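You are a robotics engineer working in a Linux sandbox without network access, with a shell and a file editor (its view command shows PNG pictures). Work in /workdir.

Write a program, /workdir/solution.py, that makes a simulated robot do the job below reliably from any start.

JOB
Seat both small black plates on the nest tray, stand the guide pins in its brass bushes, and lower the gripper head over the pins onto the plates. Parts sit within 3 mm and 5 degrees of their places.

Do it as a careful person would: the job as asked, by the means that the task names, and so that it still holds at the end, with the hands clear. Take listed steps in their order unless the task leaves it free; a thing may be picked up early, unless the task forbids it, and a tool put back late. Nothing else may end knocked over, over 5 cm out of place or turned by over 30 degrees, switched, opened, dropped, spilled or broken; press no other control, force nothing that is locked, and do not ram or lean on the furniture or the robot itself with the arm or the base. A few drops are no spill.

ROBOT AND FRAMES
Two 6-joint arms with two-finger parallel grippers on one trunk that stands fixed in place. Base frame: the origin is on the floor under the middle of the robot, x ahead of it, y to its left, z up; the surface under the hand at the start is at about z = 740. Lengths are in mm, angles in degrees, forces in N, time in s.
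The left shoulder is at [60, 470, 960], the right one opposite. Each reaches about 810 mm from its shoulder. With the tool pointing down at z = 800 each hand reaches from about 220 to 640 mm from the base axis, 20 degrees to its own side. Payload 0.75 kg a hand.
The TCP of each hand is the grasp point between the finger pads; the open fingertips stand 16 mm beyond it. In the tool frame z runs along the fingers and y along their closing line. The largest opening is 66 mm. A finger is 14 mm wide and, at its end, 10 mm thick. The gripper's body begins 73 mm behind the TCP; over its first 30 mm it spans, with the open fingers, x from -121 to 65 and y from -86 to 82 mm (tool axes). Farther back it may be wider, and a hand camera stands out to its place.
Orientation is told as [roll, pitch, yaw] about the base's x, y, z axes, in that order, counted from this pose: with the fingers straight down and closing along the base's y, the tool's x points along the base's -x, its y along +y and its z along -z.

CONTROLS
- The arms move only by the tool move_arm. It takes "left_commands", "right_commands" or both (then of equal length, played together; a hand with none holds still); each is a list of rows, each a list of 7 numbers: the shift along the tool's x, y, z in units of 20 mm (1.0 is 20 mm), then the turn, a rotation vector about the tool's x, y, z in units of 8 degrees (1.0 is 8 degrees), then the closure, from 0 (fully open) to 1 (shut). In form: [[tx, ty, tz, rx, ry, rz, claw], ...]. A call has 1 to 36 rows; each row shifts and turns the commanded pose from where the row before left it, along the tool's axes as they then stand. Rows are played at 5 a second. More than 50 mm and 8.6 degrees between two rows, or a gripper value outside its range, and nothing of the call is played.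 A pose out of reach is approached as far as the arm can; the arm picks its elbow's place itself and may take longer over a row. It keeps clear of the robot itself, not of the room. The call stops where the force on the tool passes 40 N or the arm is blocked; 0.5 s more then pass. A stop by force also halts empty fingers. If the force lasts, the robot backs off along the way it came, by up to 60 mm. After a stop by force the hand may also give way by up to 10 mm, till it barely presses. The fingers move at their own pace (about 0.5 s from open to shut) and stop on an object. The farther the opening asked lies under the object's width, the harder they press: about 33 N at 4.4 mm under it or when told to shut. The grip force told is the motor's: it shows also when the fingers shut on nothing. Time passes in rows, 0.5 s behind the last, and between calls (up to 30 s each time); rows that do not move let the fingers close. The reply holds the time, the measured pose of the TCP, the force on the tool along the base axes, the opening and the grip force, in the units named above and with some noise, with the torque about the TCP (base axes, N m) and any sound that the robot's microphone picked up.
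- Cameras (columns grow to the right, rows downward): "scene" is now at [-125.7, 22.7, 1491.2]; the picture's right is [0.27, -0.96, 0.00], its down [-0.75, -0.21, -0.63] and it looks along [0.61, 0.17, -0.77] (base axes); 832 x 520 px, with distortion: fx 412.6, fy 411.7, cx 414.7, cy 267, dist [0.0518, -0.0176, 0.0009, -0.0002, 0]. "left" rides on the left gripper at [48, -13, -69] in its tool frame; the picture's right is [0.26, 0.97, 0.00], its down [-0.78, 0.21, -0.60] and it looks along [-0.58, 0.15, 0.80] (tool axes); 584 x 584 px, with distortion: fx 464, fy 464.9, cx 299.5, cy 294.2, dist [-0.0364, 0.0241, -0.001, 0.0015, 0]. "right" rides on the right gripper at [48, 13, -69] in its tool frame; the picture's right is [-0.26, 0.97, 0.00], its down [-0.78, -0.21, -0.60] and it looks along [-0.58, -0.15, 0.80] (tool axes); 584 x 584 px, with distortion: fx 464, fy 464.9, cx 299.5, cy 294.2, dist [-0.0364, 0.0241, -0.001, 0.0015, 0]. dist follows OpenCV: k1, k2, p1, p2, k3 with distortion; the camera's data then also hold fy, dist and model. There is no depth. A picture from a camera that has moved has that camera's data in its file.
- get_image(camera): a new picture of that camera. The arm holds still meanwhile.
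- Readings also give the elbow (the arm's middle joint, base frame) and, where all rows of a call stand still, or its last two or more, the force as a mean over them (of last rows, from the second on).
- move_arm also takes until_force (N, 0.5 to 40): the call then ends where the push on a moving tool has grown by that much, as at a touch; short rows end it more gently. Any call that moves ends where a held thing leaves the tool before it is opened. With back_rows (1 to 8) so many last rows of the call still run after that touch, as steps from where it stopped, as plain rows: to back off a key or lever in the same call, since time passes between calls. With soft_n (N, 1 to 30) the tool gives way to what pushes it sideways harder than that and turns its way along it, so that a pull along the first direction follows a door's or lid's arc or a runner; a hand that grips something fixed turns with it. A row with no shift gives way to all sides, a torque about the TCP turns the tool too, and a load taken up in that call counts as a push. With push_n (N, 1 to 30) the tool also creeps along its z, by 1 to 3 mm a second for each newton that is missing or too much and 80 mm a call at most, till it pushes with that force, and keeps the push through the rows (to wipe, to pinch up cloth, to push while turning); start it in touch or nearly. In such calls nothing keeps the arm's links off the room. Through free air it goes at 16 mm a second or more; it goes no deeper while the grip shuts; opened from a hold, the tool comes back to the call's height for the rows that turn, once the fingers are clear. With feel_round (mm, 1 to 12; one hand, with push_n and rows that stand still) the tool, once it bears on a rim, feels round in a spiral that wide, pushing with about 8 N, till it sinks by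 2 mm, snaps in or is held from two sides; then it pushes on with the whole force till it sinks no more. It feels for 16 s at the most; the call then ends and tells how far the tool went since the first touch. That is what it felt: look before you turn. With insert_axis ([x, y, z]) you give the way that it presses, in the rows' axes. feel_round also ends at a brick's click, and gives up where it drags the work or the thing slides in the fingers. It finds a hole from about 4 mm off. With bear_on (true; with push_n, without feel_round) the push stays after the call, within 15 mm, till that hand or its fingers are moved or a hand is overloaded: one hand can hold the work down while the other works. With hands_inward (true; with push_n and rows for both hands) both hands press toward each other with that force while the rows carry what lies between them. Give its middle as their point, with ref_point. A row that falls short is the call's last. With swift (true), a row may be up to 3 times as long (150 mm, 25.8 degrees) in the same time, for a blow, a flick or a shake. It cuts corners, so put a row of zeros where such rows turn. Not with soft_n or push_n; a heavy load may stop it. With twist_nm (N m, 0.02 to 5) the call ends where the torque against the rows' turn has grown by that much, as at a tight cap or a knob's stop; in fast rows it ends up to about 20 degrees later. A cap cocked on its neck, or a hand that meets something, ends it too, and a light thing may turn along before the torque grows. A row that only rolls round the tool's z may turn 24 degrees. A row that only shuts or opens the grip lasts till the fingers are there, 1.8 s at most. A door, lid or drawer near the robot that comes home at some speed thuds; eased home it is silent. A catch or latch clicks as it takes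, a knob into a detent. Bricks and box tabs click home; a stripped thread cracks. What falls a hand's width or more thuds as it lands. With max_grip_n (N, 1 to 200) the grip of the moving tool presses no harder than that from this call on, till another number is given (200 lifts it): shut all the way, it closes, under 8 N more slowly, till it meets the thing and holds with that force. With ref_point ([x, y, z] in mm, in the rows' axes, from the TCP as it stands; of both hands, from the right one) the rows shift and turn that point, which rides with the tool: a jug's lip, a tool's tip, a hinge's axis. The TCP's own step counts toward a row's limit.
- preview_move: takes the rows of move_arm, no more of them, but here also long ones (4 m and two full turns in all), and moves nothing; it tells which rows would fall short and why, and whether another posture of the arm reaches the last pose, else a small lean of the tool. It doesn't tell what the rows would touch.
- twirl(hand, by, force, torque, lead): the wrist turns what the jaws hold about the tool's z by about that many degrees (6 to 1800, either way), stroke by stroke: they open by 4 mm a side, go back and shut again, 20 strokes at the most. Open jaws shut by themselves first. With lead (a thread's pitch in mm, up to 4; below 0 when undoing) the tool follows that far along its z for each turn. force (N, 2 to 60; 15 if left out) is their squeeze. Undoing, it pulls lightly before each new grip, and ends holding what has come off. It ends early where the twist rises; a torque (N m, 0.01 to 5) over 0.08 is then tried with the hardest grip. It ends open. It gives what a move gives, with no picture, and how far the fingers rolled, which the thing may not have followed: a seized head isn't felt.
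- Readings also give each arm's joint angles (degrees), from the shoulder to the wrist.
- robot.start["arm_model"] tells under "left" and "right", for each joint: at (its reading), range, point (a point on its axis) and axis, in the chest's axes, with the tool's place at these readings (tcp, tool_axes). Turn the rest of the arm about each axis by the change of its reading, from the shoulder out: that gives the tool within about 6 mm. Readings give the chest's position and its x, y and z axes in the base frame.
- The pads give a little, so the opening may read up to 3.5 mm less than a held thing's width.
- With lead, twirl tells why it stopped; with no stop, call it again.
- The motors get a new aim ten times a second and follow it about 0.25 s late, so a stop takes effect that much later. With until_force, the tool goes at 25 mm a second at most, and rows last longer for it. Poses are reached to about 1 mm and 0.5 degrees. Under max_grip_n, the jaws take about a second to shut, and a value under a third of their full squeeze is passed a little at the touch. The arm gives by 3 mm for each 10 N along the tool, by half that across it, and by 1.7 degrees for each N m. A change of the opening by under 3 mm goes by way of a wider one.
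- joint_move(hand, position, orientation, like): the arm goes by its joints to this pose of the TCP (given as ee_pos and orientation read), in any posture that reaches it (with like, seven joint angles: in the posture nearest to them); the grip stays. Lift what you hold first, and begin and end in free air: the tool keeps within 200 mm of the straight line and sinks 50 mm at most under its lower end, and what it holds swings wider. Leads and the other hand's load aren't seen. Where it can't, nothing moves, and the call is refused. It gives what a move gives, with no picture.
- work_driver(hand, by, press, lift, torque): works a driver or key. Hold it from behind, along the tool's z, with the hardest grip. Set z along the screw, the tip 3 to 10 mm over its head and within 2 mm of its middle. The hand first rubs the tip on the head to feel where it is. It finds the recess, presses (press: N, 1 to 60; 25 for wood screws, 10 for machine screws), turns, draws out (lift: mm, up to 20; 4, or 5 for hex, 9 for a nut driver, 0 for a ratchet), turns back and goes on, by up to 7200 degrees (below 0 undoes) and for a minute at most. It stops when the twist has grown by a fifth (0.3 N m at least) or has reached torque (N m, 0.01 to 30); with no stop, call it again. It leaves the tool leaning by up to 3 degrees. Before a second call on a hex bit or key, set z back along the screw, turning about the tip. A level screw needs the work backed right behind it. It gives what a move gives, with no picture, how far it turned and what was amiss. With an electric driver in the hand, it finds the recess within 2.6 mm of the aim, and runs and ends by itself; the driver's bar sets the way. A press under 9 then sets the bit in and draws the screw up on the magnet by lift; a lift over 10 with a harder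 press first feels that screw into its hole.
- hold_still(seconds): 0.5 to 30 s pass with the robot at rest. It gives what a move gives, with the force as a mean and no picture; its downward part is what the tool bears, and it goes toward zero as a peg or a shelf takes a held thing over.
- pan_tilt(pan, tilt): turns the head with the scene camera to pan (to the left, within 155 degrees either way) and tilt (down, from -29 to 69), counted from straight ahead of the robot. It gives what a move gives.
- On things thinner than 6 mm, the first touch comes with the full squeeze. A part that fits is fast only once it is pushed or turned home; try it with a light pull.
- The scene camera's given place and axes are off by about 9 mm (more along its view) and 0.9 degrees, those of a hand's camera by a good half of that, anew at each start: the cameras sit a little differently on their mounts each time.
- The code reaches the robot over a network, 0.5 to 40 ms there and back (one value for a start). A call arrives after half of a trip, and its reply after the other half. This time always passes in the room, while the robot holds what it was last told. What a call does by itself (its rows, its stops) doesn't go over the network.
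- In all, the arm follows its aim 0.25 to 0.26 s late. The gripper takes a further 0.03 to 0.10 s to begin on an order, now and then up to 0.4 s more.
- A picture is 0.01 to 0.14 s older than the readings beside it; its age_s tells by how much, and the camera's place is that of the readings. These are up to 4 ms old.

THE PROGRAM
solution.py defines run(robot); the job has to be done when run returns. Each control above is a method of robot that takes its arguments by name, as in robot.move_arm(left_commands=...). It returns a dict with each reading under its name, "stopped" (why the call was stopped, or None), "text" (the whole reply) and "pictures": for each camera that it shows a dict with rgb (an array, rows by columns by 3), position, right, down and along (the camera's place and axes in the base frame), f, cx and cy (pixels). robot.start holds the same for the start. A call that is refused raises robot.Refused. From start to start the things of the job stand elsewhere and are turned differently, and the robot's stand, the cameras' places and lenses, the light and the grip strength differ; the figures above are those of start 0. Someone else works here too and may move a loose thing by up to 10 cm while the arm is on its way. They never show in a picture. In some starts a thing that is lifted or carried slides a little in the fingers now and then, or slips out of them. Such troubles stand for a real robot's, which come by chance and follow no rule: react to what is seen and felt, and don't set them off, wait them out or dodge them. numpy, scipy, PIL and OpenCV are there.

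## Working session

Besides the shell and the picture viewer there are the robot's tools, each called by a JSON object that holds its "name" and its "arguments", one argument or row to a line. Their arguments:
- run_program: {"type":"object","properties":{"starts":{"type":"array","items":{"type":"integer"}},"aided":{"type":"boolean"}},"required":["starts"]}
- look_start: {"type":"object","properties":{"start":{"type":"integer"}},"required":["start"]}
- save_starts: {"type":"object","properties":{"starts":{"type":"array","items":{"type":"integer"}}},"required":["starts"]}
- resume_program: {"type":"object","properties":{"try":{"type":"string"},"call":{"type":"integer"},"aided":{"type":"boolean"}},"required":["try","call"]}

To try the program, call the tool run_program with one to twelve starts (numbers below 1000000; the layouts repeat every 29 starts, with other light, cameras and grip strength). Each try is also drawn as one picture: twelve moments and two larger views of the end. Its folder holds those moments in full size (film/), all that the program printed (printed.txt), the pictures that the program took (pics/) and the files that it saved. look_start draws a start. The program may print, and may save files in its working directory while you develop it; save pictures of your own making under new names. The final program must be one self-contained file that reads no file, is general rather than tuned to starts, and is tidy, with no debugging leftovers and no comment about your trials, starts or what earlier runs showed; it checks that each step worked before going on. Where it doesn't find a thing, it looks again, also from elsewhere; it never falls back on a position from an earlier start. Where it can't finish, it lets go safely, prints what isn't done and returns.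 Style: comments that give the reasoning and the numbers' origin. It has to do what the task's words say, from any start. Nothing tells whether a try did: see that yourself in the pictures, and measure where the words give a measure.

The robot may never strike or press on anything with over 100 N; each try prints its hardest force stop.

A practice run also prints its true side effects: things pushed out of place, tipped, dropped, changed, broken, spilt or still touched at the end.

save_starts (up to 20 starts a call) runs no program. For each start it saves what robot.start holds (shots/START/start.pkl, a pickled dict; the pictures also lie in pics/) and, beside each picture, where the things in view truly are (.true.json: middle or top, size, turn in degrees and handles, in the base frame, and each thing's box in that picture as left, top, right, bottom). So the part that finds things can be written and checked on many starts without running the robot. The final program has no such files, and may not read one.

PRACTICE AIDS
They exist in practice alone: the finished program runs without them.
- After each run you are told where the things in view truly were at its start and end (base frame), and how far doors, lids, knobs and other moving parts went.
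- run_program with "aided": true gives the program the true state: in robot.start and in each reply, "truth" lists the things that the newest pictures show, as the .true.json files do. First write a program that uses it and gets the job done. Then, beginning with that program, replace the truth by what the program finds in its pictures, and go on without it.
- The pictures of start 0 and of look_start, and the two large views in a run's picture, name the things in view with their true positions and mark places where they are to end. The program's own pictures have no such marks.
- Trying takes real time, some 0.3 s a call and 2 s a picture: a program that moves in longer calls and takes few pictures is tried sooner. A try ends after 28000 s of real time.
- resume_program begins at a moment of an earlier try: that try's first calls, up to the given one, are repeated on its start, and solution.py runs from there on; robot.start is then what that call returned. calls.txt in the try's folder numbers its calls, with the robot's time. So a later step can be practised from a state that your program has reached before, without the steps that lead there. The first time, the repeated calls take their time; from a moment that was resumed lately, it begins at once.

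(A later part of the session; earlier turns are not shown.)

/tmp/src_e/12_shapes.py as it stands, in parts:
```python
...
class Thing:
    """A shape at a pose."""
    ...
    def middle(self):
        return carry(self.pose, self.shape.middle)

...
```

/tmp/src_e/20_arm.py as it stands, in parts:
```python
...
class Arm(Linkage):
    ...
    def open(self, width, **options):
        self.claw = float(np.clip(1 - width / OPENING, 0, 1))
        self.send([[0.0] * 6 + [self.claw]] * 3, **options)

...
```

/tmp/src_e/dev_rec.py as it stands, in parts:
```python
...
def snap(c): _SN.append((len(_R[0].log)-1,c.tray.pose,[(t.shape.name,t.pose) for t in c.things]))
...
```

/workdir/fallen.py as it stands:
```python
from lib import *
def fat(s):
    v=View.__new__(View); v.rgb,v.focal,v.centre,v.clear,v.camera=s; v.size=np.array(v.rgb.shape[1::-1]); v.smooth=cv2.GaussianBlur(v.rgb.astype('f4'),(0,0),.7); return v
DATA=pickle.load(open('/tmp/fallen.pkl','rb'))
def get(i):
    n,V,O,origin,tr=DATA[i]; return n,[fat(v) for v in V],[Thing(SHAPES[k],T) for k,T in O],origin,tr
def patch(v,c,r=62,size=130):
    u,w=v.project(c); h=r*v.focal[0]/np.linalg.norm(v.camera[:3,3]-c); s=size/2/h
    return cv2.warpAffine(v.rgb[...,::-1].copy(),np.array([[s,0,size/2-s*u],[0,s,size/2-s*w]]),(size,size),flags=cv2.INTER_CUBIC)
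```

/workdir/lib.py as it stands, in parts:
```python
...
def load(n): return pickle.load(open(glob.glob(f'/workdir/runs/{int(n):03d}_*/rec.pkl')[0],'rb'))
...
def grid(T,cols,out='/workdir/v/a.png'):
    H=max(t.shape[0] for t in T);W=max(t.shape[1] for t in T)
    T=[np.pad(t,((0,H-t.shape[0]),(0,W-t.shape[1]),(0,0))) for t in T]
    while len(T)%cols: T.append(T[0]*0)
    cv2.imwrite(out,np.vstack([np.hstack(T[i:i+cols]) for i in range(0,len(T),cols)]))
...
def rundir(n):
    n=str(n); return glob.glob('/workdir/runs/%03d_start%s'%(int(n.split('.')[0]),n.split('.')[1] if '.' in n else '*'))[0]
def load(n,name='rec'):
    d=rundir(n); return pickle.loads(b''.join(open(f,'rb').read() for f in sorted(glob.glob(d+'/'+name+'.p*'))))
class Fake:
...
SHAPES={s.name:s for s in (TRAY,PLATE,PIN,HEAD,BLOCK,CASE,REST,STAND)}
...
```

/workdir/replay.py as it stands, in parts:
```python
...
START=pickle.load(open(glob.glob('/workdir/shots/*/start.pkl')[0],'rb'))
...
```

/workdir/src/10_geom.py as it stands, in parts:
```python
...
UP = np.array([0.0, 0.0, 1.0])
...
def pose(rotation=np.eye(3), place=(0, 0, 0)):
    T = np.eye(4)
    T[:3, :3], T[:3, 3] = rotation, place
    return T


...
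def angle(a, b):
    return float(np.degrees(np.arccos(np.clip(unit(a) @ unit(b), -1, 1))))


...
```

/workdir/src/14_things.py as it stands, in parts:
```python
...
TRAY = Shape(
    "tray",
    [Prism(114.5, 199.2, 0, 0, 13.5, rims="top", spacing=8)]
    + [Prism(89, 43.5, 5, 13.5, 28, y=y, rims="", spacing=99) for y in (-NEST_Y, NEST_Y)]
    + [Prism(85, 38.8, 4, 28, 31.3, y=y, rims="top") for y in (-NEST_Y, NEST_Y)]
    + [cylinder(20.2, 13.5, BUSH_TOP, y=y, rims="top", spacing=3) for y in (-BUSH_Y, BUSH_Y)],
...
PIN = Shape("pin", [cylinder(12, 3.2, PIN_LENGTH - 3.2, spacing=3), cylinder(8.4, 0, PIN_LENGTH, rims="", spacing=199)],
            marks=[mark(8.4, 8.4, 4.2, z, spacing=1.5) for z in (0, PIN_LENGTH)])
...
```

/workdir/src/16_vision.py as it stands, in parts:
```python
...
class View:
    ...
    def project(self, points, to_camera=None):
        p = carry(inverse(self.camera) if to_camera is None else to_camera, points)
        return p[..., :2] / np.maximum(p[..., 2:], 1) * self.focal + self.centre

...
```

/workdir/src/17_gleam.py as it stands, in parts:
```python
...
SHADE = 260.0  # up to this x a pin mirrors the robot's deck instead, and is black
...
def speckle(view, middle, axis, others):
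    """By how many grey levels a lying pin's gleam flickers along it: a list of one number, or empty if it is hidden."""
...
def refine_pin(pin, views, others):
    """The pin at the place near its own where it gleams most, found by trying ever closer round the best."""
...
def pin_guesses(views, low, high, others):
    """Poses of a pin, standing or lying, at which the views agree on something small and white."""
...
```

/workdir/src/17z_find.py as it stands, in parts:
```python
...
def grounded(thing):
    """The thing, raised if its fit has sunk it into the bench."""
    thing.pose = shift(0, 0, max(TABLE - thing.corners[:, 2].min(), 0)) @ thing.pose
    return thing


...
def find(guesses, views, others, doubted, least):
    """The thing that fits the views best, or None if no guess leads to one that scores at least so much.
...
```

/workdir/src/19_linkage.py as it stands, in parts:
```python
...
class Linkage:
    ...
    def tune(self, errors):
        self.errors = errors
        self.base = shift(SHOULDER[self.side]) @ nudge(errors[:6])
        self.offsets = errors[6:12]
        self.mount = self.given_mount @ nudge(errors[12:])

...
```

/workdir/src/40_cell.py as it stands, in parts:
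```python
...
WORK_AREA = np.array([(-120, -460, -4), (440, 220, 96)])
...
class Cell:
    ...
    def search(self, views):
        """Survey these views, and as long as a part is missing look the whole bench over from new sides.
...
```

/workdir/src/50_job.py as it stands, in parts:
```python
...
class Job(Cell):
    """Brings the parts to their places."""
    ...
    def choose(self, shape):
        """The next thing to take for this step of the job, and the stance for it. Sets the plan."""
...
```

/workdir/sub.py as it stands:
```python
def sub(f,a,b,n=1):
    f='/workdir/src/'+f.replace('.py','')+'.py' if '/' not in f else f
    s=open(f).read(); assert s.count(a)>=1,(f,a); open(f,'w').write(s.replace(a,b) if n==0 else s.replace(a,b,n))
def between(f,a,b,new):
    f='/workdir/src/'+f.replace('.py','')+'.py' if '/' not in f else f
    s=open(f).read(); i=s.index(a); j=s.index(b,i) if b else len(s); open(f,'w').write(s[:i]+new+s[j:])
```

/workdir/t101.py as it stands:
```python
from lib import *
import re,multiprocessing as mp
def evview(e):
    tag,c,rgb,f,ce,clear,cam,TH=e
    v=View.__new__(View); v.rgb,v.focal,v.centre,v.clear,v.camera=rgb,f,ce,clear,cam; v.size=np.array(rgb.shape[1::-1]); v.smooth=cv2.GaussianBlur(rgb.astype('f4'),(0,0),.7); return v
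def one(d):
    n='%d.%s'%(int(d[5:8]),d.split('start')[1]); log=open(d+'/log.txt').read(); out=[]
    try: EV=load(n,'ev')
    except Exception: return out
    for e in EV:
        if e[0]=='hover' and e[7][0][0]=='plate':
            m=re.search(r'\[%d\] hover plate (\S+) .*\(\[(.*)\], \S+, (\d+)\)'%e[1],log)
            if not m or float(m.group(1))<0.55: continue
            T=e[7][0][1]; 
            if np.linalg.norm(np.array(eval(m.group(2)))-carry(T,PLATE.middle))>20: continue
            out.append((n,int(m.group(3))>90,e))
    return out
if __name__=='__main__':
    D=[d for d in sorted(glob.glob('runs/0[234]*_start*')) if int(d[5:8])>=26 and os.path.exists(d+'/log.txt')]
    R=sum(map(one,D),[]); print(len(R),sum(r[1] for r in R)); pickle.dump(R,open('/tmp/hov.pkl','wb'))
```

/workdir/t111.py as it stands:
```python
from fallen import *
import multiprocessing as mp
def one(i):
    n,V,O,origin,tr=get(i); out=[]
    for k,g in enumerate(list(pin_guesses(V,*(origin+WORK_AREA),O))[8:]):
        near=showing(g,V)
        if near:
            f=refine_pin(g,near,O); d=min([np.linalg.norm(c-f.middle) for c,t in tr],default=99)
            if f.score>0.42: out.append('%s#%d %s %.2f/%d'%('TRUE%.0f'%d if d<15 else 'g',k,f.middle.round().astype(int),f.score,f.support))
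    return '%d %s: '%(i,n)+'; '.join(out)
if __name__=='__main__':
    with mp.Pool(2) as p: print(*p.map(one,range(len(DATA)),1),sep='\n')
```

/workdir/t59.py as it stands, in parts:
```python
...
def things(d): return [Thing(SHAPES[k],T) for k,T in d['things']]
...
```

```bash
cd /workdir && cat src/35_plan.py; cat exp_pins.py; echo -----; cat exp_drop.py; ls runs | tail -15
```

```text
# ---------------------------------------------------------------- choosing a grip, a hand and a way

LIFT = 45.0  # how far a thing goes straight up: out of its hole, and over its neighbours
REGRIP = 6.0  # what it counts, beside the costs of grips and stances, to put a thing down and take it anew


class Grip:
    """A way to hold a shape: the tool's pose in its frame, the width between the pads, and a cost.

    A rough grip only serves to fetch a thing that no good one can reach. With no width, the shut fingers only press on it.
    """

    def __init__(self, shape, T, width, cost=0.0, rough=False):
        self.shape, self.pose, self.width, self.cost, self.rough = shape, T, width, cost, rough
        self.load = Thing(shape, inverse(T))
        points = self.load.cloud
        between = (np.abs(points[:, :2]) < (20, 45)).all(1)
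        self.overlap = FINGERTIP + 5 - points[between, 2].min(initial=FINGERTIP)  # back so far, the tips are clear of it
        self.approach = self.overlap + 35  # and from here the hand has a last look

    def fits(self):
        hand = np.vstack([HAND_POINTS, finger_points(self.width + 8)])
        return all(self.shape.distance(carry(self.pose @ shift(0, 0, -back), hand)) > 1.5 for back in (0, 10, 20, 30))


def tips_at(point, axes, depth=0.0):
    """The tool's pose with the middle of the fingertips at point, or by depth past it."""
    return shift(point) @ axes @ shift(0, 0, depth - FINGERTIP)


def tips_down_to(along, height, lean, skew=0):
    """The same for a hand that leans along x, with the pads' lower corner at a height."""
    tilt = np.radians(lean)
    return tips_at((along + PAD * np.tan(tilt), 0, height + PAD * abs(np.sin(tilt))), tool_axes(skew, lean))


def askew(width, skew, overlap=2 * PAD):
    """The opening that it takes to hold something of this width at an angle, where the pads overlap it by so much."""
    return width / np.cos(np.radians(skew)) + overlap * abs(np.tan(np.radians(skew)))


def plate_grips():
    """Across the plate, down to its underside, or past that where there is room.

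    Far off the hand has to lean the way that the arm points, and so may have to take a plate askew.
    A plate that is propped up by one side is taken with both fingertips down at the lower one.
    """
    leans = 0, 12, 24, 34, 43, -12, -24, -33, -40
    for lean, along, height in itertools.product(leans, range(-32, 33, 16), (0.5, -4, 2.5)):
        cost = (lean / 25) ** 2 + (along / 20) ** 2 + max(height + 1, 0) ** 2 / 8
        yield Grip(PLATE, tips_down_to(along, height, lean), 46, cost)
    for lean, along, skew in itertools.product((24, 34, 43, -33, -40), range(-32, 33, 8), (-24, -16, -8, 8, 16, 24)):
        cost = 4 + (lean / 25) ** 2 + (along / 20) ** 2 + (skew / 8) ** 2
        yield Grip(PLATE, tips_down_to(along, 0.5, lean, skew), askew(46, skew), cost, True)
    rolls = -30, -20, -10, 10, 20, 30
    for lean, along, skew, roll in itertools.product((0, 24, 34, 43, -33), (-28, 0, 28), (-20, 0, 20), rolls):
        T = shift(0, 0, 4) @ turn(roll, 0, 0) @ tips_down_to(along, -3 - 23 * abs(np.sin(np.radians(roll))), lean, skew)
        cost = 8 + (lean / 25) ** 2 + (along / 20) ** 2 + (skew / 8) ** 2 + (roll / 10) ** 2
        yield Grip(PLATE, T, askew(46, skew), cost, True)


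def pin_grips():
    """From above and deep, which holds it in line. Only a pin that lies is taken at a slant by the very tips."""
    for lean, height in itertools.product((0, 12, 24, 36, -12, -24, -36), (48, 62, 76)):
        yield Grip(PIN, tips_at((0, 0, height), tool_axes(0, lean), 14), 12, (lean / 25) ** 2 + (height - 48) / 14)
    for lean in (50, 60, 70, 90, -50, -60, -70, -90):
        T = shift(0, 0, 52) @ turn(0, -90 * np.sign(lean), 0) @ tips_down_to(0, -5, lean - 90 * np.sign(lean))
        yield Grip(PIN, T, 12, 3 + (lean / 40) ** 2)


def head_grips():
    """By its block: across the beam or, as is needed to stand it up when it lies on its side, along the beam.

    Far off it is taken by its knob, from any side. If it lies there, the hand leans along the beam and
    takes it from knob to beam, above the hoses, or at worst by a bush, a cup or the beam's edge.
    """
    for lean in (0, 12, 24, 34, 44, -12, -24, -34, -44):
        yield Grip(HEAD, tips_at((0, 0, GRIP_Z), tool_axes(0, lean), 12), 40, (lean / 25) ** 2)
    for lean in (0, 15, 30, 45, 52, 60, 75, 90, -15, -30, -45, -52, -60, -75, -90):
        yield Grip(HEAD, tips_at((0, 0, GRIP_Z + 7), tool_axes(90, lean), 10), 44, 1 + (lean / 40) ** 2)
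    for lean in (105, 120, 130, -105, -120, -130):
        yield Grip(HEAD, tips_at((0, 0, GRIP_Z + 7), tool_axes(90, lean), 2), 44, (lean / 45) ** 2, True)
    for spin, lean in itertools.product(range(0, 180, 20), (20, 30, 40, -20, -30, -40)):
        yield Grip(HEAD, turn(0, 0, spin) @ tips_down_to(-3 * np.sign(lean), 82, lean), 34, 12 + (lean / 30) ** 2, True)
    for side, lean in itertools.product((turn(90, 0, 0), turn(-90, 0, 0)), (0, 15, 30, 38, 45, 50, -15, -30, -38, -45)):
        yield Grip(HEAD, shift(0, 0, 62.4) @ side @ tips_down_to(0, 3, lean), 57, 3 + (lean / 30) ** 2, True)
        for skew in (-24, -16, -8, 0, 8, 16, 24):
            T = shift(0, 0, 43.8) @ side @ tips_down_to(-(BUSH_Y - 5) * np.sign(lean or 1), -11, lean, skew)
            yield Grip(HEAD, T, askew(20, skew), 25 + (lean / 30) ** 2 + (skew / 12) ** 2, True)
        for skew, height in itertools.product((-32, -24, -16, 16, 24, 32), (14, 17)):
            T = shift(0, 0, 37.8) @ side @ shift(-60 * np.sign(lean or 1), 0, height) @ tool_axes(skew, lean)
            yield Grip(HEAD, T, askew(8, skew, 34), 20 + height + (lean / 30) ** 2 + (skew / 12) ** 2, True)
    for x, lean, skew in itertools.product((-NEST_Y, NEST_Y), (120, 135, 145, -120, -135, -145), (-15, 0, 15)):
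        T = tips_at((x, 0, 5), tool_axes(90, lean, skew), 6)
        yield Grip(HEAD, T, 24, 70 + (lean / 60) ** 2 + (skew / 12) ** 2, True)


GRIPS = {shape: list(filter(Grip.fits, grips))
         for shape, grips in ((PLATE, plate_grips()), (PIN, pin_grips()), (HEAD, head_grips()))}
GRIPS[PLATE] += [Grip(PLATE, FLIP @ grip.pose, grip.width, grip.cost, True) for grip in GRIPS[PLATE]]
# No hand can turn a plate over by itself. It is stood on its end, 15 degrees past upright, and topples the rest of the way.
TOPPLING = shift(-46, 0, 0) @ turn(0, -75, 0) @ shift(46, 0, 0)
# The turns that leave a shape as it is.
SYMMETRIES = {PLATE: [turn(0, 0, 0), turn(0, 0, 180)], HEAD: [turn(0, 0, 0), turn(0, 0, 180)],
              PIN: [end @ turn(0, 0, spin) for end in (np.eye(4), shift(0, 0, PIN_LENGTH) @ turn(180, 0, 0))
                    for spin in range(0, 360, 15)]}
# Room beside each finger, room beyond it to the next thing, how far the tips may be held up by what
# the thing lies on, and what each of these choices costs.
FINGER_ROOM = [(8, 4, 1, 0.0), (6, 2, 1, 0.5), (4, 2, 3.2, 1.5), (3, 0, 3.2, 3.5), (1.5, 0, 3.2, 8.0)]


class Stance:
    """An arm that holds a thing at one pose in one grip, as it is picked up or put down."""

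    def __init__(self, arm, grip, T, opening, cost):
        self.arm, self.grip, self.pose, self.opening, self.cost = arm, grip, T, opening, cost
        self.final = False  # whether the pose is the thing's place in the job
        self.slide = None  # if the thing is only to be slid along: by how much


def stance(arm, grip, T, relief):
    """The stance, if the hand can come in along its fingers and go straight up from there; else None."""
    tool = T @ grip.pose
    if tool[2, 2] > -0.3:
        return None
    path = []
    for back, up in ((0, 0), (grip.approach, 0), (0, LIFT), (0, 1.5 * LIFT)):
        path.append(arm.solve(pose(tool[:3, :3], tool[:3, 3] - back * tool[:3, 2] + up * UP)))
        if path[-1] is None or np.abs(path[-1] - path[0]).max() > 50:
            return None
    for beside, margin, held_up, cost in FINGER_ROOM:
        opening = min(grip.width + 2 * beside, OPENING) if grip.width else 0
        if relief.clearance(carry(tool, finger_points(opening)), margin) > -held_up:
            break
    else:
        return None
    body = min(relief.clearance(arm_points(arm, q, HAND_POINTS), 8) for q in path[:2])
    # A stretched arm is less exact, a straight wrist has to swing round, and no joint should be near its end.
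    least, most = np.min(path, 0), np.abs(path).max(0)
    strain = [(45 - least[2]) / 10, (35 - least[4]) / 10, (most[1] - 64) / 3, (most[5] - 145) / 15, (most[3] - 50) / 30,
              (20 - body) / 12, (arm.moment(path[0], grip.load) - 1.1) / 0.08]
    return Stance(arm, grip, T, opening, cost + np.sum(np.maximum(strain, 0) ** 2)) if body > 5 else None


def stances(T, relief, holds):
    """For each hold (an arm and a grip) that works on a thing at T, its best stance."""
    best = {}
    for arm, grip in holds:
        options = [stance(arm, grip, T @ same, relief) for same in SYMMETRIES[grip.shape]]
        if any(options):
            best[arm, grip] = min(filter(None, options), key=lambda option: option.cost)
    return best


class Plan:
    """The cheapest way to bring a shape to a goal, with new grips on the way where no one grip serves both ends."""

    def __init__(self, shape, goal, arms, others, origin):
        self.shape, self.goal, self.arms, self.others, self.origin = shape, goal, arms, others, origin
        self.relief = Relief(others, furniture(origin))
        self.holds = list(itertools.product(arms, GRIPS[shape]))
        self.direct = True  # whether the thing may go straight to the goal

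    def free_spots(self):
        """Poses where the thing can be left: on the bench, or a plate also across the tray's bosses or the rest's ribs."""
        props = Relief([thing for thing in self.others if self.shape is PLATE and thing.shape in (TRAY, REST)])
        rests = {PLATE: [resting(PLATE, 4)], PIN: [resting(PIN, 6, 0, 90)],
                 HEAD: [resting(HEAD, 45.4), resting(HEAD, 20, 90), resting(HEAD, 20, -90)]}[self.shape]
        for x, y, yaw, rest in itertools.product(range(-32, 300, 32), range(-256, 161, 32), range(0, 180, 30), rests):
            T = shift(*self.origin[:2] + (x, y), 0) @ turn(0, 0, yaw) @ rest
            rim, points = carry(T, self.shape.points), carry(T, self.shape.cloud)
            ground = props.under(rim, 0)
            borne = rim[ground > ground.max() - 0.5] - carry(T, self.shape.middle)
            firm = ground.max() == TABLE or all((borne @ about_z(a)[:, 0]).max() > 13 for a in np.arange(0, 6.3, 0.2))
            points[:, 2] = ground.max() + np.maximum(points[:, 2] - TABLE - 10, 0)  # what overhangs does so by 10 mm
            if firm and points[:, 0].min() > self.origin[0] - 85 and self.relief.clearance(points, 10) > -0.5:
                yield shift(0, 0, ground.max() - TABLE) @ T

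    def spots(self):
        """The free spots, cheapest first, each after what it costs to get from there to the goal."""
        holds = [hold for hold in self.holds if not hold[1].rough][::3 if self.shape is PLATE else 1]  # enough to judge by
        onward = {hold: put.cost for hold, put in stances(self.goal, self.relief, holds).items()}
        tables = [(T, stances(T, self.relief, holds)) for T in self.free_spots()]
        for _ in range(2):
            costs = [REGRIP + gap(T, self.goal)[0] / 300
                     + min((hold[1].cost + pick.cost + onward.get(hold, np.inf) for hold, pick in table.items()),
                           default=np.inf)
                     for T, table in tables]
            for cost, (_, table) in zip(costs, tables):
                for hold, put in table.items():
                    onward[hold] = min(onward.get(hold, np.inf), put.cost + cost)
        return sorted(((cost, T) for cost, (T, _) in zip(costs, tables) if cost < np.inf), key=lambda spot: spot[0])

    def put(self, hold, limit=np.inf, regrip=True, drops=(0,)):
        """The best stance to put the thing down in, with the cost of all that follows; None if none is under limit.

        Where the fingertips would meet the bench first, it may be let go from a small height.
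        """
        best = stances(self.goal, self.relief, [hold]).get(hold) if self.direct and not hold[1].rough else None
        if best:
            best.final, limit = True, min(limit, best.cost)
        spots = self.spots if regrip and limit > REGRIP + 1 else []
        if self.shape is PLATE and hold[1].pose[2, 2] > 0:  # it is held upside down
            spots = [(cost, T @ same @ TOPPLING) for cost, T in spots if T[2, 3] < TABLE + 1 for same in SYMMETRIES[PLATE]]
        for (cost, T), drop in itertools.product(spots, drops):
            if cost >= limit:
                break
            put = stances(shift(drop * UP) @ T, self.relief, [hold]).get(hold)
            if put and put.cost + cost + drop / 2 < limit:
                best, limit = put, put.cost + cost + drop / 2
                best.cost, best.pose = limit, shift(-drop * UP) @ put.pose
        return best if best and best.cost <= limit else None

    def pick(self, T, shunned=(), regrip=True):
        """The cost of the whole way from the pose T, and the stance to pick the thing up in, unlike the shunned ones.

        Where no whole way is in sight, any stance will do: the thing can then be set down in the open.
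        """
        picks = list(stances(T, self.relief, self.holds).values())
        for pick in picks:
            pick.cost += 3 * sum(max(gap(pick.pose @ pick.grip.pose, tool)) < 20 for tool in shunned)
        picks.sort(key=lambda pick: pick.grip.cost + pick.cost)
        least, best = np.inf, picks[0] if picks else None
        for further in (False, True) if regrip else (False,):
            for pick in picks:
                cost = pick.grip.cost + pick.cost
                put = self.put((pick.arm, pick.grip), least - cost, further) if cost < least else None
                if put:
                    least, best = cost + put.cost, pick
        return least, best

    def slides(self, thing, bearings):
        """The shifts that a thing is free to make along the bench, each after what it then costs to pick it up."""
        points = thing.cloud
        borne = np.maximum(points[:, 2], self.relief.under(points, 4)) + 1.5  # it may slide along what it touches
        for bearing in bearings:
            for length in range(5, 106, 5):
                way = carry(turn(0, 0, bearing), (length, 0, 0))
                ground = self.relief.under(points + way, 1)
                if (ground > borne).any():
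                    break
                if length in (25, 45, 70, 105):
                    end = Thing(self.shape, shift(way) @ thing.pose)
                    picks = stances(levelled(end) if ground.max() == TABLE else end.pose, self.relief, self.holds).values()
                    yield min([pick.cost + pick.grip.cost + length / 50 for pick in picks] + [80 - length / 10]), way

    def slide(self, thing):
        """For a plate or pin that no grip can take: the stance to slide it with a fingertip to where one can, or None."""
        axis, top = thing.pose[:3, 2 if self.shape is PIN else 0], Relief([thing])
        presses = []
        for arm, along, spin, lean in itertools.product(self.arms, (0, -20, 20), range(0, 360, 45), (0, 20, 36)):
            spot = thing.middle + along * axis
            tool = shift(*spot[:2], top.under(spot, 8)) @ turn(0, 0, heading(axis) + spin) @ tips_down_to(0, 0, lean)
            grip = Grip(self.shape, inverse(thing.pose) @ tool, 0, abs(along) / 10 + (lean / 25) ** 2, True)
            presses.append(stance(arm, grip, thing.pose, self.relief))
        presses = sorted(filter(None, presses), key=lambda press: press.cost + press.grip.cost)
        bearings = heading(axis) + np.arange(0, 360, 180 if self.shape is PIN else 45)  # sideways a pin would roll off
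        slides = sorted(self.slides(thing, bearings), key=lambda option: option[0])
        for (_, way), press in itertools.product(slides, presses):
            if all(stance(press.arm, press.grip, shift(t * way) @ thing.pose, self.relief) for t in np.linspace(0, 1, 8)):
                press.slide = way
                return press
        return None


_undone=Job.undone
Job.undone=lambda s:[x for x in _undone(s) if x is PIN]
-----


# ---- DEV: let go of things on the way now and then
DROPS={'plate':0.35,'pin':0.9,'head':0.4}
_swing=Arm.swing; _rng=[]; _seen=[]; _left={'plate':1,'pin':2,'head':1}
def swing(self,q,step=40.0):
    if not _rng: _rng.append(np.random.default_rng(int(abs(self.robot.start['left_ee_pos'][0])*10)+SEED))
    r=_rng[0]
    if self.load and self.load not in _seen and _left[self.load.shape.name] and gap(self.tool,self.forward(q))[0]>60 and abs(self.load.pose[2,2])>.7:
        _seen.append(self.load)
        if r.random()<DROPS[self.load.shape.name]:
            _left[self.load.shape.name]-=1
            tilt=(0,0,0,0,-14,0) if self.load.shape is PIN and r.random()<.6 else 0
            _swing(self,self.q+(q-self.q)*r.uniform(.1,.9)+tilt); note('DROP',self.load.shape.name,carry(self.tool,self.load.middle))
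            self.open(min(self.width+8,66)); self.open(0); self.stopped='dropped'; return False
    return _swing(self,q,step)
Arm.swing=swing
SEED=0
049_start1012
049_start1013
049_start1014
049_start1016
049_start1018
050_start1019
050_start1021
050_start1024
050_start1025
050_start1026
050_start1027
050_start1028
050_start1030
050_start1034
050_start1036
```

```bash
cd /workdir && nproc && time python t111.py 2>&1 | tail -20; cat > /tmp/e1.py <<'EOF'
from fallen import *
n,V,O,origin,tr=get(9); print(n,len(V),origin,tr)
c=np.array(tr[-1][0]) 
for t in tr: print(t)
EOF
PYTHONPATH=.:$PYTHONPATH python /tmp/e1.py
```

```text
2
0 39.30: TRUE1#0 [439 231 746] 0.94/170; TRUE3#2 [ 287 -145  746] 0.74/150; g#12 [422 228 746] 0.68/150
1 39.32: 
2 39.35: 
3 39.41: g#0 [ 337 -164  762] 0.43/158
4 39.46: TRUE1#0 [400  63 746] 0.97/170; TRUE3#2 [325  77 760] 0.98/170; g#6 [305  78 760] 0.78/170; g#8 [405  87 746] 0.64/170; g#9 [397  45 746] 0.76/164
5 39.28: TRUE7#0 [434 126 746] 0.84/170; g#6 [429  75 757] 0.47/170; g#8 [519  -2 767] 0.45/170; g#12 [747 159 781] 0.70/94
6 39.33: TRUE1#0 [359  29 746] 0.86/170; g#3 [336  24 766] 0.53/170; TRUE8#4 [350   0 746] 0.91/140
7 50.1019: g#1 [284 207 767] 0.55/102; TRUE3#10 [253 210 758] 0.88/102
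8 50.1019: 
9 50.1019: 
10 40.30: g#0 [310  99 777] 0.91/102; g#3 [289 136 777] 0.55/96; g#7 [316  87 777] 0.68/102
11 40.32: TRUE1#0 [458 180 746] 0.94/96; g#1 [524  53 762] 0.47/76; g#2 [ 562 -137  767] 0.44/34; g#8 [441 202 754] 0.55/102; g#9 [469 162 755] 0.70/102
12 40.32: g#0 [443 -36 746] 0.91/102; g#6 [461 -45 746] 0.62/90; g#7 [424 -26 746] 0.65/102
13 40.35: g#1 [ 340 -128  765] 0.66/42
14 40.35: TRUE2#0 [395 -16 757] 0.90/102; g#7 [538 198 837] 0.45/26; g#9 [379  15 768] 0.49/102
15 40.35: TRUE2#0 [395 -21 756] 0.91/102; g#1 [386   3 763] 0.59/102
50.1019 25 [315.53 143.08 740.  ] [(array([255.53, 211.08, 759.  ]), 74)]
(array([255.53, 211.08, 759.  ]), 74)
real	1m43.986s
user	2m30.924s
sys	0m7.454s
```

```bash
cd /workdir && cat > /tmp/e1.py <<'EOF'
from fallen import *
n,V,O,origin,tr=get(9)
c=np.array(tr[-1][0]) 
T=[]
for i,v in enumerate(V):
    uv=v.project(c)
    if (uv>0).all() and (uv<584).all():
        p=patch(v,c,size=260); cv2.putText(p,str(i),(5,20),0,.7,(0,255,255),2); T.append(p)
grid(T,5)
print(len(T))
EOF
PYTHONPATH=.:$PYTHONPATH python /tmp/e1.py
```

```text
11
```

View /workdir/v/a.png

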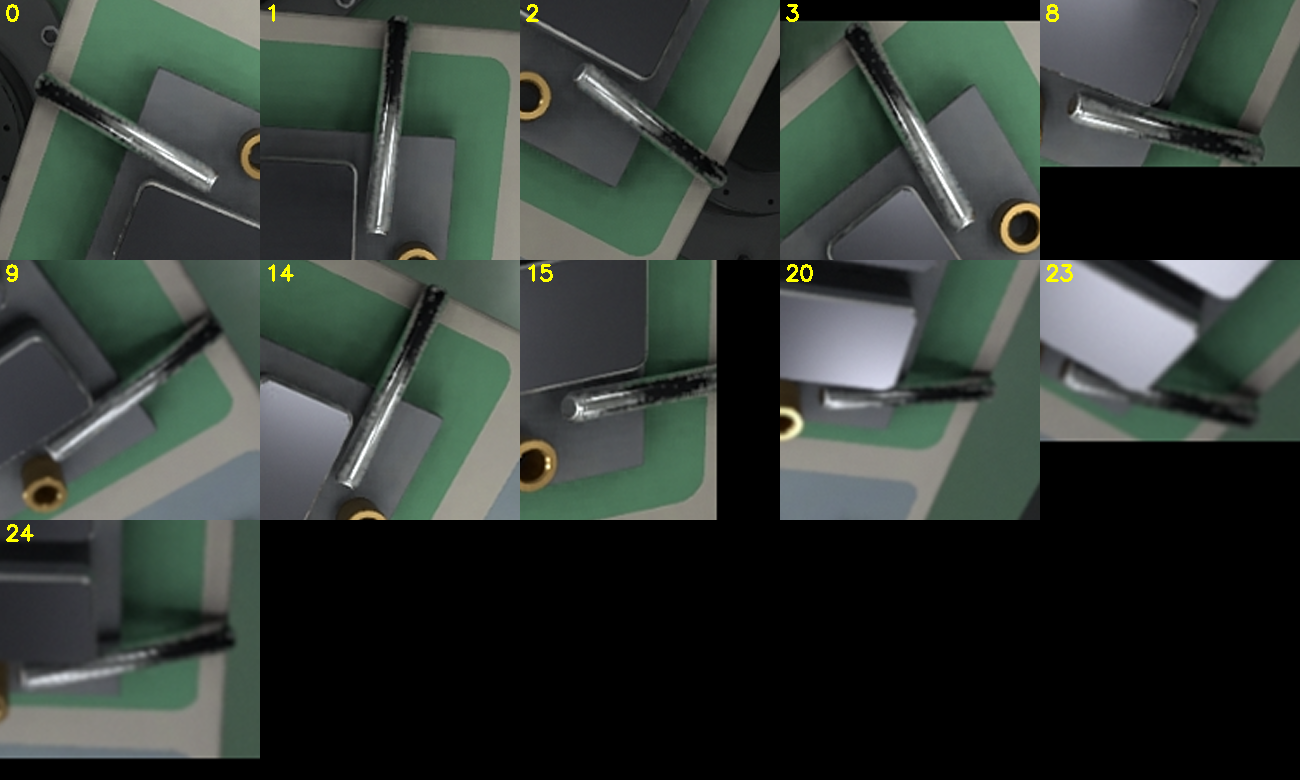

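```bash
cd /workdir && cat > /tmp/e.py <<'EOF'
from sub import sub
sub('17_gleam','''    total, seen = 0, 1.5
    for view in views:
        white = view.smooth.min(2) + 10
        ratio = white / cv2.morphologyEx(white, cv2.MORPH_OPEN, cv2.getStructuringElement(cv2.MORPH_ELLIPSE, (25, 25)))
        shine = cv2.GaussianBlur(np.tanh(2 * np.log(ratio)), (0, 0), 2.5) * view.clear
        pixels = np.clip(view.project(places + heights[..., None] * UP).round(), 0, view.size - 1).astype(int)
        total, seen = total + shine[pixels[..., 1], pixels[..., 0]], seen + view.clear[pixels[..., 1], pixels[..., 0]]
    shine, yaws = np.sqrt(total / seen), np.radians(np.arange(0, 180, 5))
    lying = np.where(places[..., 0] < SHADE - 10, 0.3, shine[1:].max(0))  # in the shade it tells nothing either way
''','''    total, seen, disc = 0, 1.5, cv2.getStructuringElement(cv2.MORPH_ELLIPSE, (25, 25))  # wider than a pin shows
    for view in views:
        white, black = view.smooth.min(2) + 10, 1 / (view.smooth.max(2) + 10)
        ratios = np.dstack([kind / cv2.morphologyEx(kind, cv2.MORPH_OPEN, disc) for kind in (white, black)])
        shine = cv2.GaussianBlur(np.tanh(2 * np.log(ratios)), (0, 0), 2.5) * view.clear[..., None]
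        pixels = np.clip(view.project(places + heights[..., None] * UP).round(), 0, view.size - 1).astype(int)
        u, v = np.moveaxis(pixels, -1, 0)
        total, seen = total + shine[v, u], seen + view.clear[v, u, None]
    (shine, dark), yaws = np.moveaxis(np.sqrt(total / seen), -1, 0), np.radians(np.arange(0, 180, 5))
    lying = np.maximum(shine, dark * (places[..., 0] < SHADE))[1:].max(0)
''')
sub('17_gleam','at which the views agree on something small and white."""','at which the views agree on something narrow and white, or black."""')
EOF
PYTHONPATH=.:$PYTHONPATH python /tmp/e.py; time python t111.py 2>&1 | tail -20
```

```text
0 39.30: TRUE1#0 [439 231 746] 0.94/170; TRUE2#2 [ 286 -145  746] 0.76/148; g#3 [222  81 746] 0.51/140; g#4 [220 111 746] 0.45/156; g#5 [222  51 746] 0.56/132; g#7 [221 -23 746] 0.49/150; g#10 [222 -43 746] 0.50/148; g#11 [220 213 746] 0.60/112; g#13 [220 188 746] 0.48/124
1 39.32: 
2 39.35: 
3 39.41: g#0 [ 337 -164  762] 0.43/158
4 39.46: TRUE1#0 [400  63 746] 0.97/170; TRUE3#2 [325  77 760] 0.98/170; g#5 [299  79 760] 0.69/170; g#8 [216  63 746] 0.61/170; g#10 [405  87 746] 0.64/170; g#12 [216  45 746] 0.58/170; g#13 [215 171 746] 0.55/146
5 39.28: TRUE7#0 [434 126 746] 0.84/170; g#6 [429  75 757] 0.47/170; g#8 [519  -2 767] 0.45/170; g#12 [747 159 781] 0.70/94
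6 39.33: TRUE1#0 [359  29 746] 0.86/170; g#3 [336  24 766] 0.53/170; TRUE8#4 [350   0 746] 0.91/140; g#8 [223  63 746] 0.54/144; g#9 [223  41 746] 0.55/136; g#10 [223  -2 746] 0.63/156; g#11 [223  99 746] 0.45/160; g#12 [223 -43 746] 0.63/164
7 50.1019: TRUE3#0 [253 210 757] 0.87/102; g#2 [217 215 746] 0.60/102; g#3 [218  59 746] 0.60/88; g#5 [218  92 746] 0.57/102; g#6 [284 207 768] 0.54/102; g#7 [218 131 746] 0.57/102; g#8 [218  36 746] 0.61/76; g#11 [218 234 746] 0.44/102
8 50.1019: TRUE2#2 [257 211 760] 0.76/168; g#3 [217 215 746] 0.52/156; g#4 [218 176 746] 0.48/168; g#7 [218  97 746] 0.44/168; g#8 [218 122 746] 0.52/170; g#9 [220  46 746] 0.42/142; g#10 [220  18 746] 0.45/122; g#11 [220 -16 746] 0.52/118; g#12 [220  74 746] 0.44/166
9 50.1019: TRUE2#2 [253 211 758] 0.80/170; g#6 [218 184 746] 0.48/170; g#7 [217 121 746] 0.58/170; g#10 [222 -38 746] 0.64/158; g#12 [221 -21 746] 0.50/170; g#13 [221  44 746] 0.52/168
10 40.30: g#0 [310  99 777] 0.91/102; g#2 [219 -45 746] 0.59/88; g#4 [220  31 746] 0.43/78; g#5 [221 103 746] 0.58/80; g#7 [286 141 777] 0.51/94; g#9 [220 -27 746] 0.48/86; g#10 [316  87 777] 0.68/102; g#11 [220  76 746] 0.45/82; g#12 [220 128 746] 0.61/90
11 40.32: TRUE1#0 [458 180 746] 0.94/96; g#1 [524  53 762] 0.47/76; g#2 [ 562 -137  767] 0.44/34; g#8 [441 202 754] 0.55/102; g#9 [469 162 755] 0.70/102
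12 40.32: g#0 [443 -36 746] 0.91/102; g#6 [461 -45 746] 0.62/90; g#7 [424 -26 746] 0.65/102
13 40.35: g#1 [ 340 -128  765] 0.66/42
14 40.35: TRUE2#0 [395 -16 757] 0.90/102; g#6 [538 198 837] 0.45/26; g#9 [379  15 768] 0.49/102
15 40.35: TRUE2#0 [395 -21 756] 0.91/102; g#1 [386   3 763] 0.59/102
real	1m45.775s
user	2m54.624s
sys	0m3.772s
```

```bash
cd /workdir && cat src/30_room.py | head -90; cat > /tmp/e1.py <<'EOF'
from fallen import *
for i in range(len(DATA)): print(i,DATA[i][0],DATA[i][3])
EOF
PYTHONPATH=.:$PYTHONPATH python /tmp/e1.py
```

```text
# ---------------------------------------------------------------- keeping clear of things

FAR = 2000.0
# What stands round the work area, as boxes (x from, x to, y from, y to, height) from where the tray first stands,
# measured in the pictures: the wall, a sign on the right, the valves, their base and their leads.
BOXES = [(540, FAR, -FAR, FAR, 900), (328, FAR, -FAR, -440, 320), (144, 290, 224, FAR, 53), (130, 300, 206, FAR, 13),
         (-FAR, 130, 188, FAR, 18)]
SIGN = [(x, y, z) for x, z in ((328, 0), (528, 330), (FAR, 330), (FAR, 0)) for y in (143, FAR)]  # it leans back
PLATFORM = (200.0, 95.0)  # the robot's own deck: its front edge, and its height over the bench


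def furniture(origin):
    """The fixed things, as the corners of convex bodies."""
    bodies = [lattice((x0, y0, 0), (x1, y1, height), 3 * FAR) for x0, x1, y0, y1, height in BOXES] + [np.array(SIGN)]
    return ([body + origin for body in bodies]
            + [lattice((-FAR, -FAR, TABLE), (PLATFORM[0], FAR, TABLE + PLATFORM[1]), 3 * FAR)]
            + [cylinder(250, 0, 60).corners + shoulder for shoulder in SHOULDER.values()])


class Relief:
    """The height of what stands on the bench, on a grid. A hand is free while it stays above it."""
    CELL, LOW, HIGH = 2.0, np.array([0.0, -800.0]), np.array([1000.0, 800.0])

    def __init__(self, things, bodies=()):
        self.height = np.full(self.cells(self.HIGH)[::-1], TABLE, "f4")
        self.grown = {}
        solids = [carry(thing.pose, solid.corners) for thing in things for solid in thing.shape.solids]
        for corners in solids + list(bodies):
            self.add(corners)

    def cells(self, points):
        return np.round((points[..., :2] - self.LOW) / self.CELL).astype("i4")

    def add(self, corners):
        """Raise the grid to the top of a convex body."""
        inside = cv2.fillConvexPoly(np.zeros(self.height.shape, "u1"), cv2.convexHull(self.cells(corners)), 1)
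        rows, columns = np.nonzero(inside)
        planes = Solid(corners).planes
        planes = planes[planes[:, 2] > 0.5]
        places = np.c_[columns, rows] * self.CELL + self.LOW
        top = ((-planes[:, 3] - places @ planes[:, :2].T) / planes[:, 2]).min(1, initial=corners[:, 2].max())
        self.height[rows, columns] = np.maximum(self.height[rows, columns], top)

    def under(self, points, margin):
        """The greatest height within margin of each point."""
        if margin not in self.grown:
            size = 2 * round(margin / self.CELL) + 1
            self.grown[margin] = cv2.dilate(self.height, cv2.getStructuringElement(cv2.MORPH_ELLIPSE, (size, size)))
        cells = np.clip(self.cells(points), 0, np.array(self.height.shape[::-1]) - 1)
        return self.grown[margin][cells[..., 1], cells[..., 0]]

    def clearance(self, points, margin, floor=0.0):
        """How far the points stay above all that is within margin, and above a floor over the bench."""
        return float((points[..., 2] - np.maximum(self.under(points, margin), TABLE + floor)).min())


def arm_points(arm, q, cloud):
    """The hand's cloud at these joint angles, and points along the underside of the forearm."""
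    elbow, wrist, tool = arm.links(q)
    return np.vstack([carry(tool, cloud), np.linspace(wrist, elbow, 8)[:-2] - 40 * UP])


def levelled(thing):
    """A thing's pose, turned about its middle onto its nearest side and set on the bench."""
    axis = max([*thing.pose[:3, :3].T, *-thing.pose[:3, :3].T], key=lambda axis: axis[2])
    T = shift(thing.middle) @ turn(unit(np.cross(axis, UP)) * angle(axis, UP)) @ shift(-thing.middle) @ thing.pose
    return shift(0, 0, TABLE - carry(T, thing.shape.corners)[:, 2].min()) @ T


class Ways:
    """Free ways for an arm, with what it holds, from where it is."""

    def __init__(self, arm, relief, moment=SURE_MOMENT):
        self.arm, self.relief, self.moment, self.cloud = arm, relief, moment, arm.cloud
        if arm.load and arm.load.shape is PIN:  # it may have slid down unseen
            self.cloud = np.vstack([self.cloud, arm.load.cloud - PIN_SLIDE * arm.tool[2, :3]])

    def room(self, q, margin, floor=0.0):
        return self.relief.clearance(arm_points(self.arm, q, self.cloud), margin, floor)

    def free(self, a, b, margin, least, floor=0.0):
        path = np.linspace(a, b, int(np.abs(b - a) @ (1, 1, 1, 0.4, 0.4, 0.25)) + 2)
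        return (all(self.arm.manages(*step, self.moment) for step in zip(path, path[1:]))
                and all(self.room(q, margin, floor) >= least for q in path))

    def raised(self, q, floor, outward):
        """Postures over q that are well clear. Raising the shoulder, and folding the elbow if need be, lifts any hand."""
        least = min(self.room(q, 6) - 2, 6)
0 39.30 [315.9  137.75 740.  ]
1 39.32 [365.79 186.61 740.  ]
2 39.35 [363.02  91.3  740.  ]
3 39.41 [365.31 189.88 740.  ]
4 39.46 [309.62 143.29 740.  ]
5 39.28 [368.62  89.44 740.  ]
6 39.33 [316.89 142.79 740.  ]
7 50.1019 [315.53 143.08 740.  ]
8 50.1019 [315.53 143.08 740.  ]
9 50.1019 [315.53 143.08 740.  ]
10 40.30 [315.67 137.1  740.  ]
11 40.32 [365.62 186.47 740.  ]
12 40.32 [365.62 186.47 740.  ]
13 40.35 [363.17  90.84 740.  ]
14 40.35 [363.17  90.84 740.  ]
15 40.35 [363.17  90.84 740.  ]
```

```bash
cd /workdir && cat > /tmp/e.py <<'EOF'
from sub import sub
sub('17_gleam','''    places = np.moveaxis(np.mgrid[low[0]:high[0]:cell, low[1]:high[1]:cell, :1], 0, -1)[:, :, 0]
''','''    front = low[0] + 35  # the area reaches past the bench's edge, whose dark gap would pass for a pin
    places = np.moveaxis(np.mgrid[front:high[0]:cell, low[1]:high[1]:cell, :1], 0, -1)[:, :, 0]
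''')
sub('17_gleam','range(8 if standing else 14)','range(8 if standing else 10)')
EOF
PYTHONPATH=.:$PYTHONPATH python /tmp/e.py; time python t111.py 2>&1 | tail -20
```

```text
0 39.30: TRUE1#0 [439 231 746] 0.94/170; TRUE2#1 [ 286 -145  746] 0.76/148; g#6 [ 267 -146  746] 0.48/170
1 39.32: 
2 39.35: 
3 39.41: g#0 [ 337 -164  762] 0.43/158
4 39.46: TRUE1#0 [400  63 746] 0.97/170; TRUE3#2 [325  77 760] 0.98/170; g#5 [299  79 760] 0.69/170; g#8 [405  87 746] 0.64/170; g#9 [397  45 746] 0.76/164
5 39.28: TRUE7#0 [434 126 746] 0.84/170; g#5 [429  75 757] 0.47/170; g#6 [519  -2 767] 0.45/170; g#8 [747 159 781] 0.70/94
6 39.33: TRUE1#0 [359  29 746] 0.86/170; g#3 [336  24 766] 0.53/170; TRUE8#4 [350   0 746] 0.91/140
7 50.1019: TRUE3#0 [258 209 760] 0.88/102; TRUE2#2 [256 210 758] 0.89/102
8 50.1019: TRUE1#2 [256 211 758] 0.77/166
9 50.1019: TRUE2#2 [257 210 760] 0.82/166
10 40.30: g#0 [310  99 777] 0.91/102; g#4 [286 141 777] 0.51/94; g#6 [316  87 777] 0.68/102
11 40.32: TRUE1#0 [458 180 746] 0.94/96; g#1 [524  53 762] 0.47/76; g#2 [ 562 -137  767] 0.44/34; g#7 [441 202 754] 0.55/102; g#8 [469 162 755] 0.70/102
12 40.32: g#0 [443 -36 746] 0.91/102; g#5 [461 -45 746] 0.62/90; g#6 [424 -26 746] 0.65/102
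13 40.35: g#1 [ 340 -128  765] 0.66/42
14 40.35: TRUE2#0 [395 -16 757] 0.90/102; g#3 [538 198 837] 0.45/26; g#5 [379  15 768] 0.49/102
15 40.35: TRUE2#0 [395 -21 756] 0.91/102; g#1 [386   3 763] 0.59/102
real	1m21.837s
user	2m11.049s
sys	0m3.197s
```

```bash
cd /workdir && cat > t112.py <<'EOF'
from t101 import *
def one(d):
    n='%d.%s'%(int(d[5:8]),d.split('start')[1]); log=open(d+'/log.txt').read(); out=[]
    try: EV=load(n,'ev'); SN=pickle.load(open(d+'/snap.pkl','rb'))
    except Exception: return out
    for e in EV:
        if e[0] in('hover','after') and e[7][0][0]=='pin' and abs(e[7][0][1][2,2])<.7:
            m=re.search(r'\[%d\] %s (?:pin )?(\S+) .*'%(e[1],e[0]),log)
            c,tp,TH=[s for s in SN if s[0]<=e[1]][-1]
            O=[Thing(SHAPES[k],T) for k,T in TH if k!='pin']+[Thing(TRAY,tp)]
            v=evview(e); p=Thing(PIN,e[7][0][1]); f=refine_pin(p,[v],O)
            out.append('%s %s [%d] old %s new %.2f/%d speckle %s at %s | %s'%(n,e[0],e[1],m.group(1),f.score,f.support,np.round(speckle(v,f.middle,f.pose[:3,2],O),1),f.middle.round(),m.group(0)[-45:]))
    return out
if __name__=='__main__':
    D=[d for d in sorted(glob.glob('runs/04*_start*')) if os.path.exists(d+'/log.txt')]
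    with mp.Pool(2) as p: print(*sum(p.map(one,D,1),[]),sep='\n')
EOF
time python t112.py
```

```text
40.30 hover [178] old 0.62 new 0.62/34 speckle [10.9] at [312. 101. 777.] | .7 1.2 0. ] ([307.0, 105.0, 777.0], 28.0, 90)
40.32 hover [110] old 0.90 new 0.90/24 speckle [17.] at [458. 181. 746.] |   0.8  0. ] ([458.0, 183.0, 746.0], 36.0, 90)
40.32 hover [168] old 0.90 new 0.90/26 speckle [10.9] at [443. -36. 746.] |  -0.9  0. ] ([447.0, -33.0, 746.0], 63.0, 90)
40.35 hover [149] old 0.68 new 0.71/28 speckle [20.8] at [ 334. -112.  766.] |  8.9 -0. ] ([342.0, -128.0, 764.0], 61.0, 77)
40.35 hover [156] old 0.78 new 0.78/32 speckle [12.2] at [ 337. -119.  764.] | -2.9 -0.9] ([342.0, -128.0, 764.0], 61.0, 77)
40.35 hover [235] old 0.90 new 0.90/32 speckle [10.1] at [395. -14. 757.] | 1.7  0. ] ([397.0, -19.0, 757.0], -147.0, 75)
40.35 hover [265] old 0.72 new 0.72/32 speckle [14.5] at [397. -23. 756.] | 2.   0. ] ([397.0, -23.0, 757.0], -150.0, 76)
real	0m22.883s
user	0m10.729s
sys	0m8.548s
```

```bash
cd /workdir && cat > /tmp/e1.py <<'EOF'
from fallen import *
from replay import *
import time
n,V,O,origin,tr=get(7)
job=Job(Fake(START)); tp,A=pickle.load(open(rundir('50.1019')+'/cal.pkl','rb'))
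for s,a in job.arms.items(): a.tune(A[s])
job.tray=Thing(TRAY,tp); job.origin=origin; job.things=[o for o in O if o.shape is not TRAY]
print([(t.shape.name,t.middle.round()) for t in job.things])
f=find(pin_guesses(V,*(origin+WORK_AREA),O),V,O,[],0.75); print(f.middle,f.score,f.pose[:3,2])
job.things.append(grounded(f))
t=time.time()
os.environ['V']='1'
th,st=job.choose(PIN); print(th.middle,st.arm.side,st.opening,st.slide,st.cost,angle((st.pose@st.grip.pose)[:3,2],-UP),time.time()-t)
EOF
PYTHONPATH=.:$PYTHONPATH python /tmp/e1.py
```

```text
[('head', array([628., 164., 786.])), ('case', array([ 322., -202.,  748.])), ('case', array([ 442., -202.,  748.])), ('pin block', array([340., -77., 753.])), ('rest', array([456.,  19., 748.])), ('stand', array([555., 149., 761.])), ('pin', array([365., -72., 793.])), ('plate', array([315., 175., 772.])), ('plate', array([316., 111., 772.]))]
[257.61 209.34 759.51] 0.8824103839695454 [-0.96  0.05 -0.29]
PLAN pin 0 6.851016265519282 ('left', 12, 23, 20)
[257.61 209.34 759.51] left 20 None 1.5 22.830557119588413 7.5186357498168945
```

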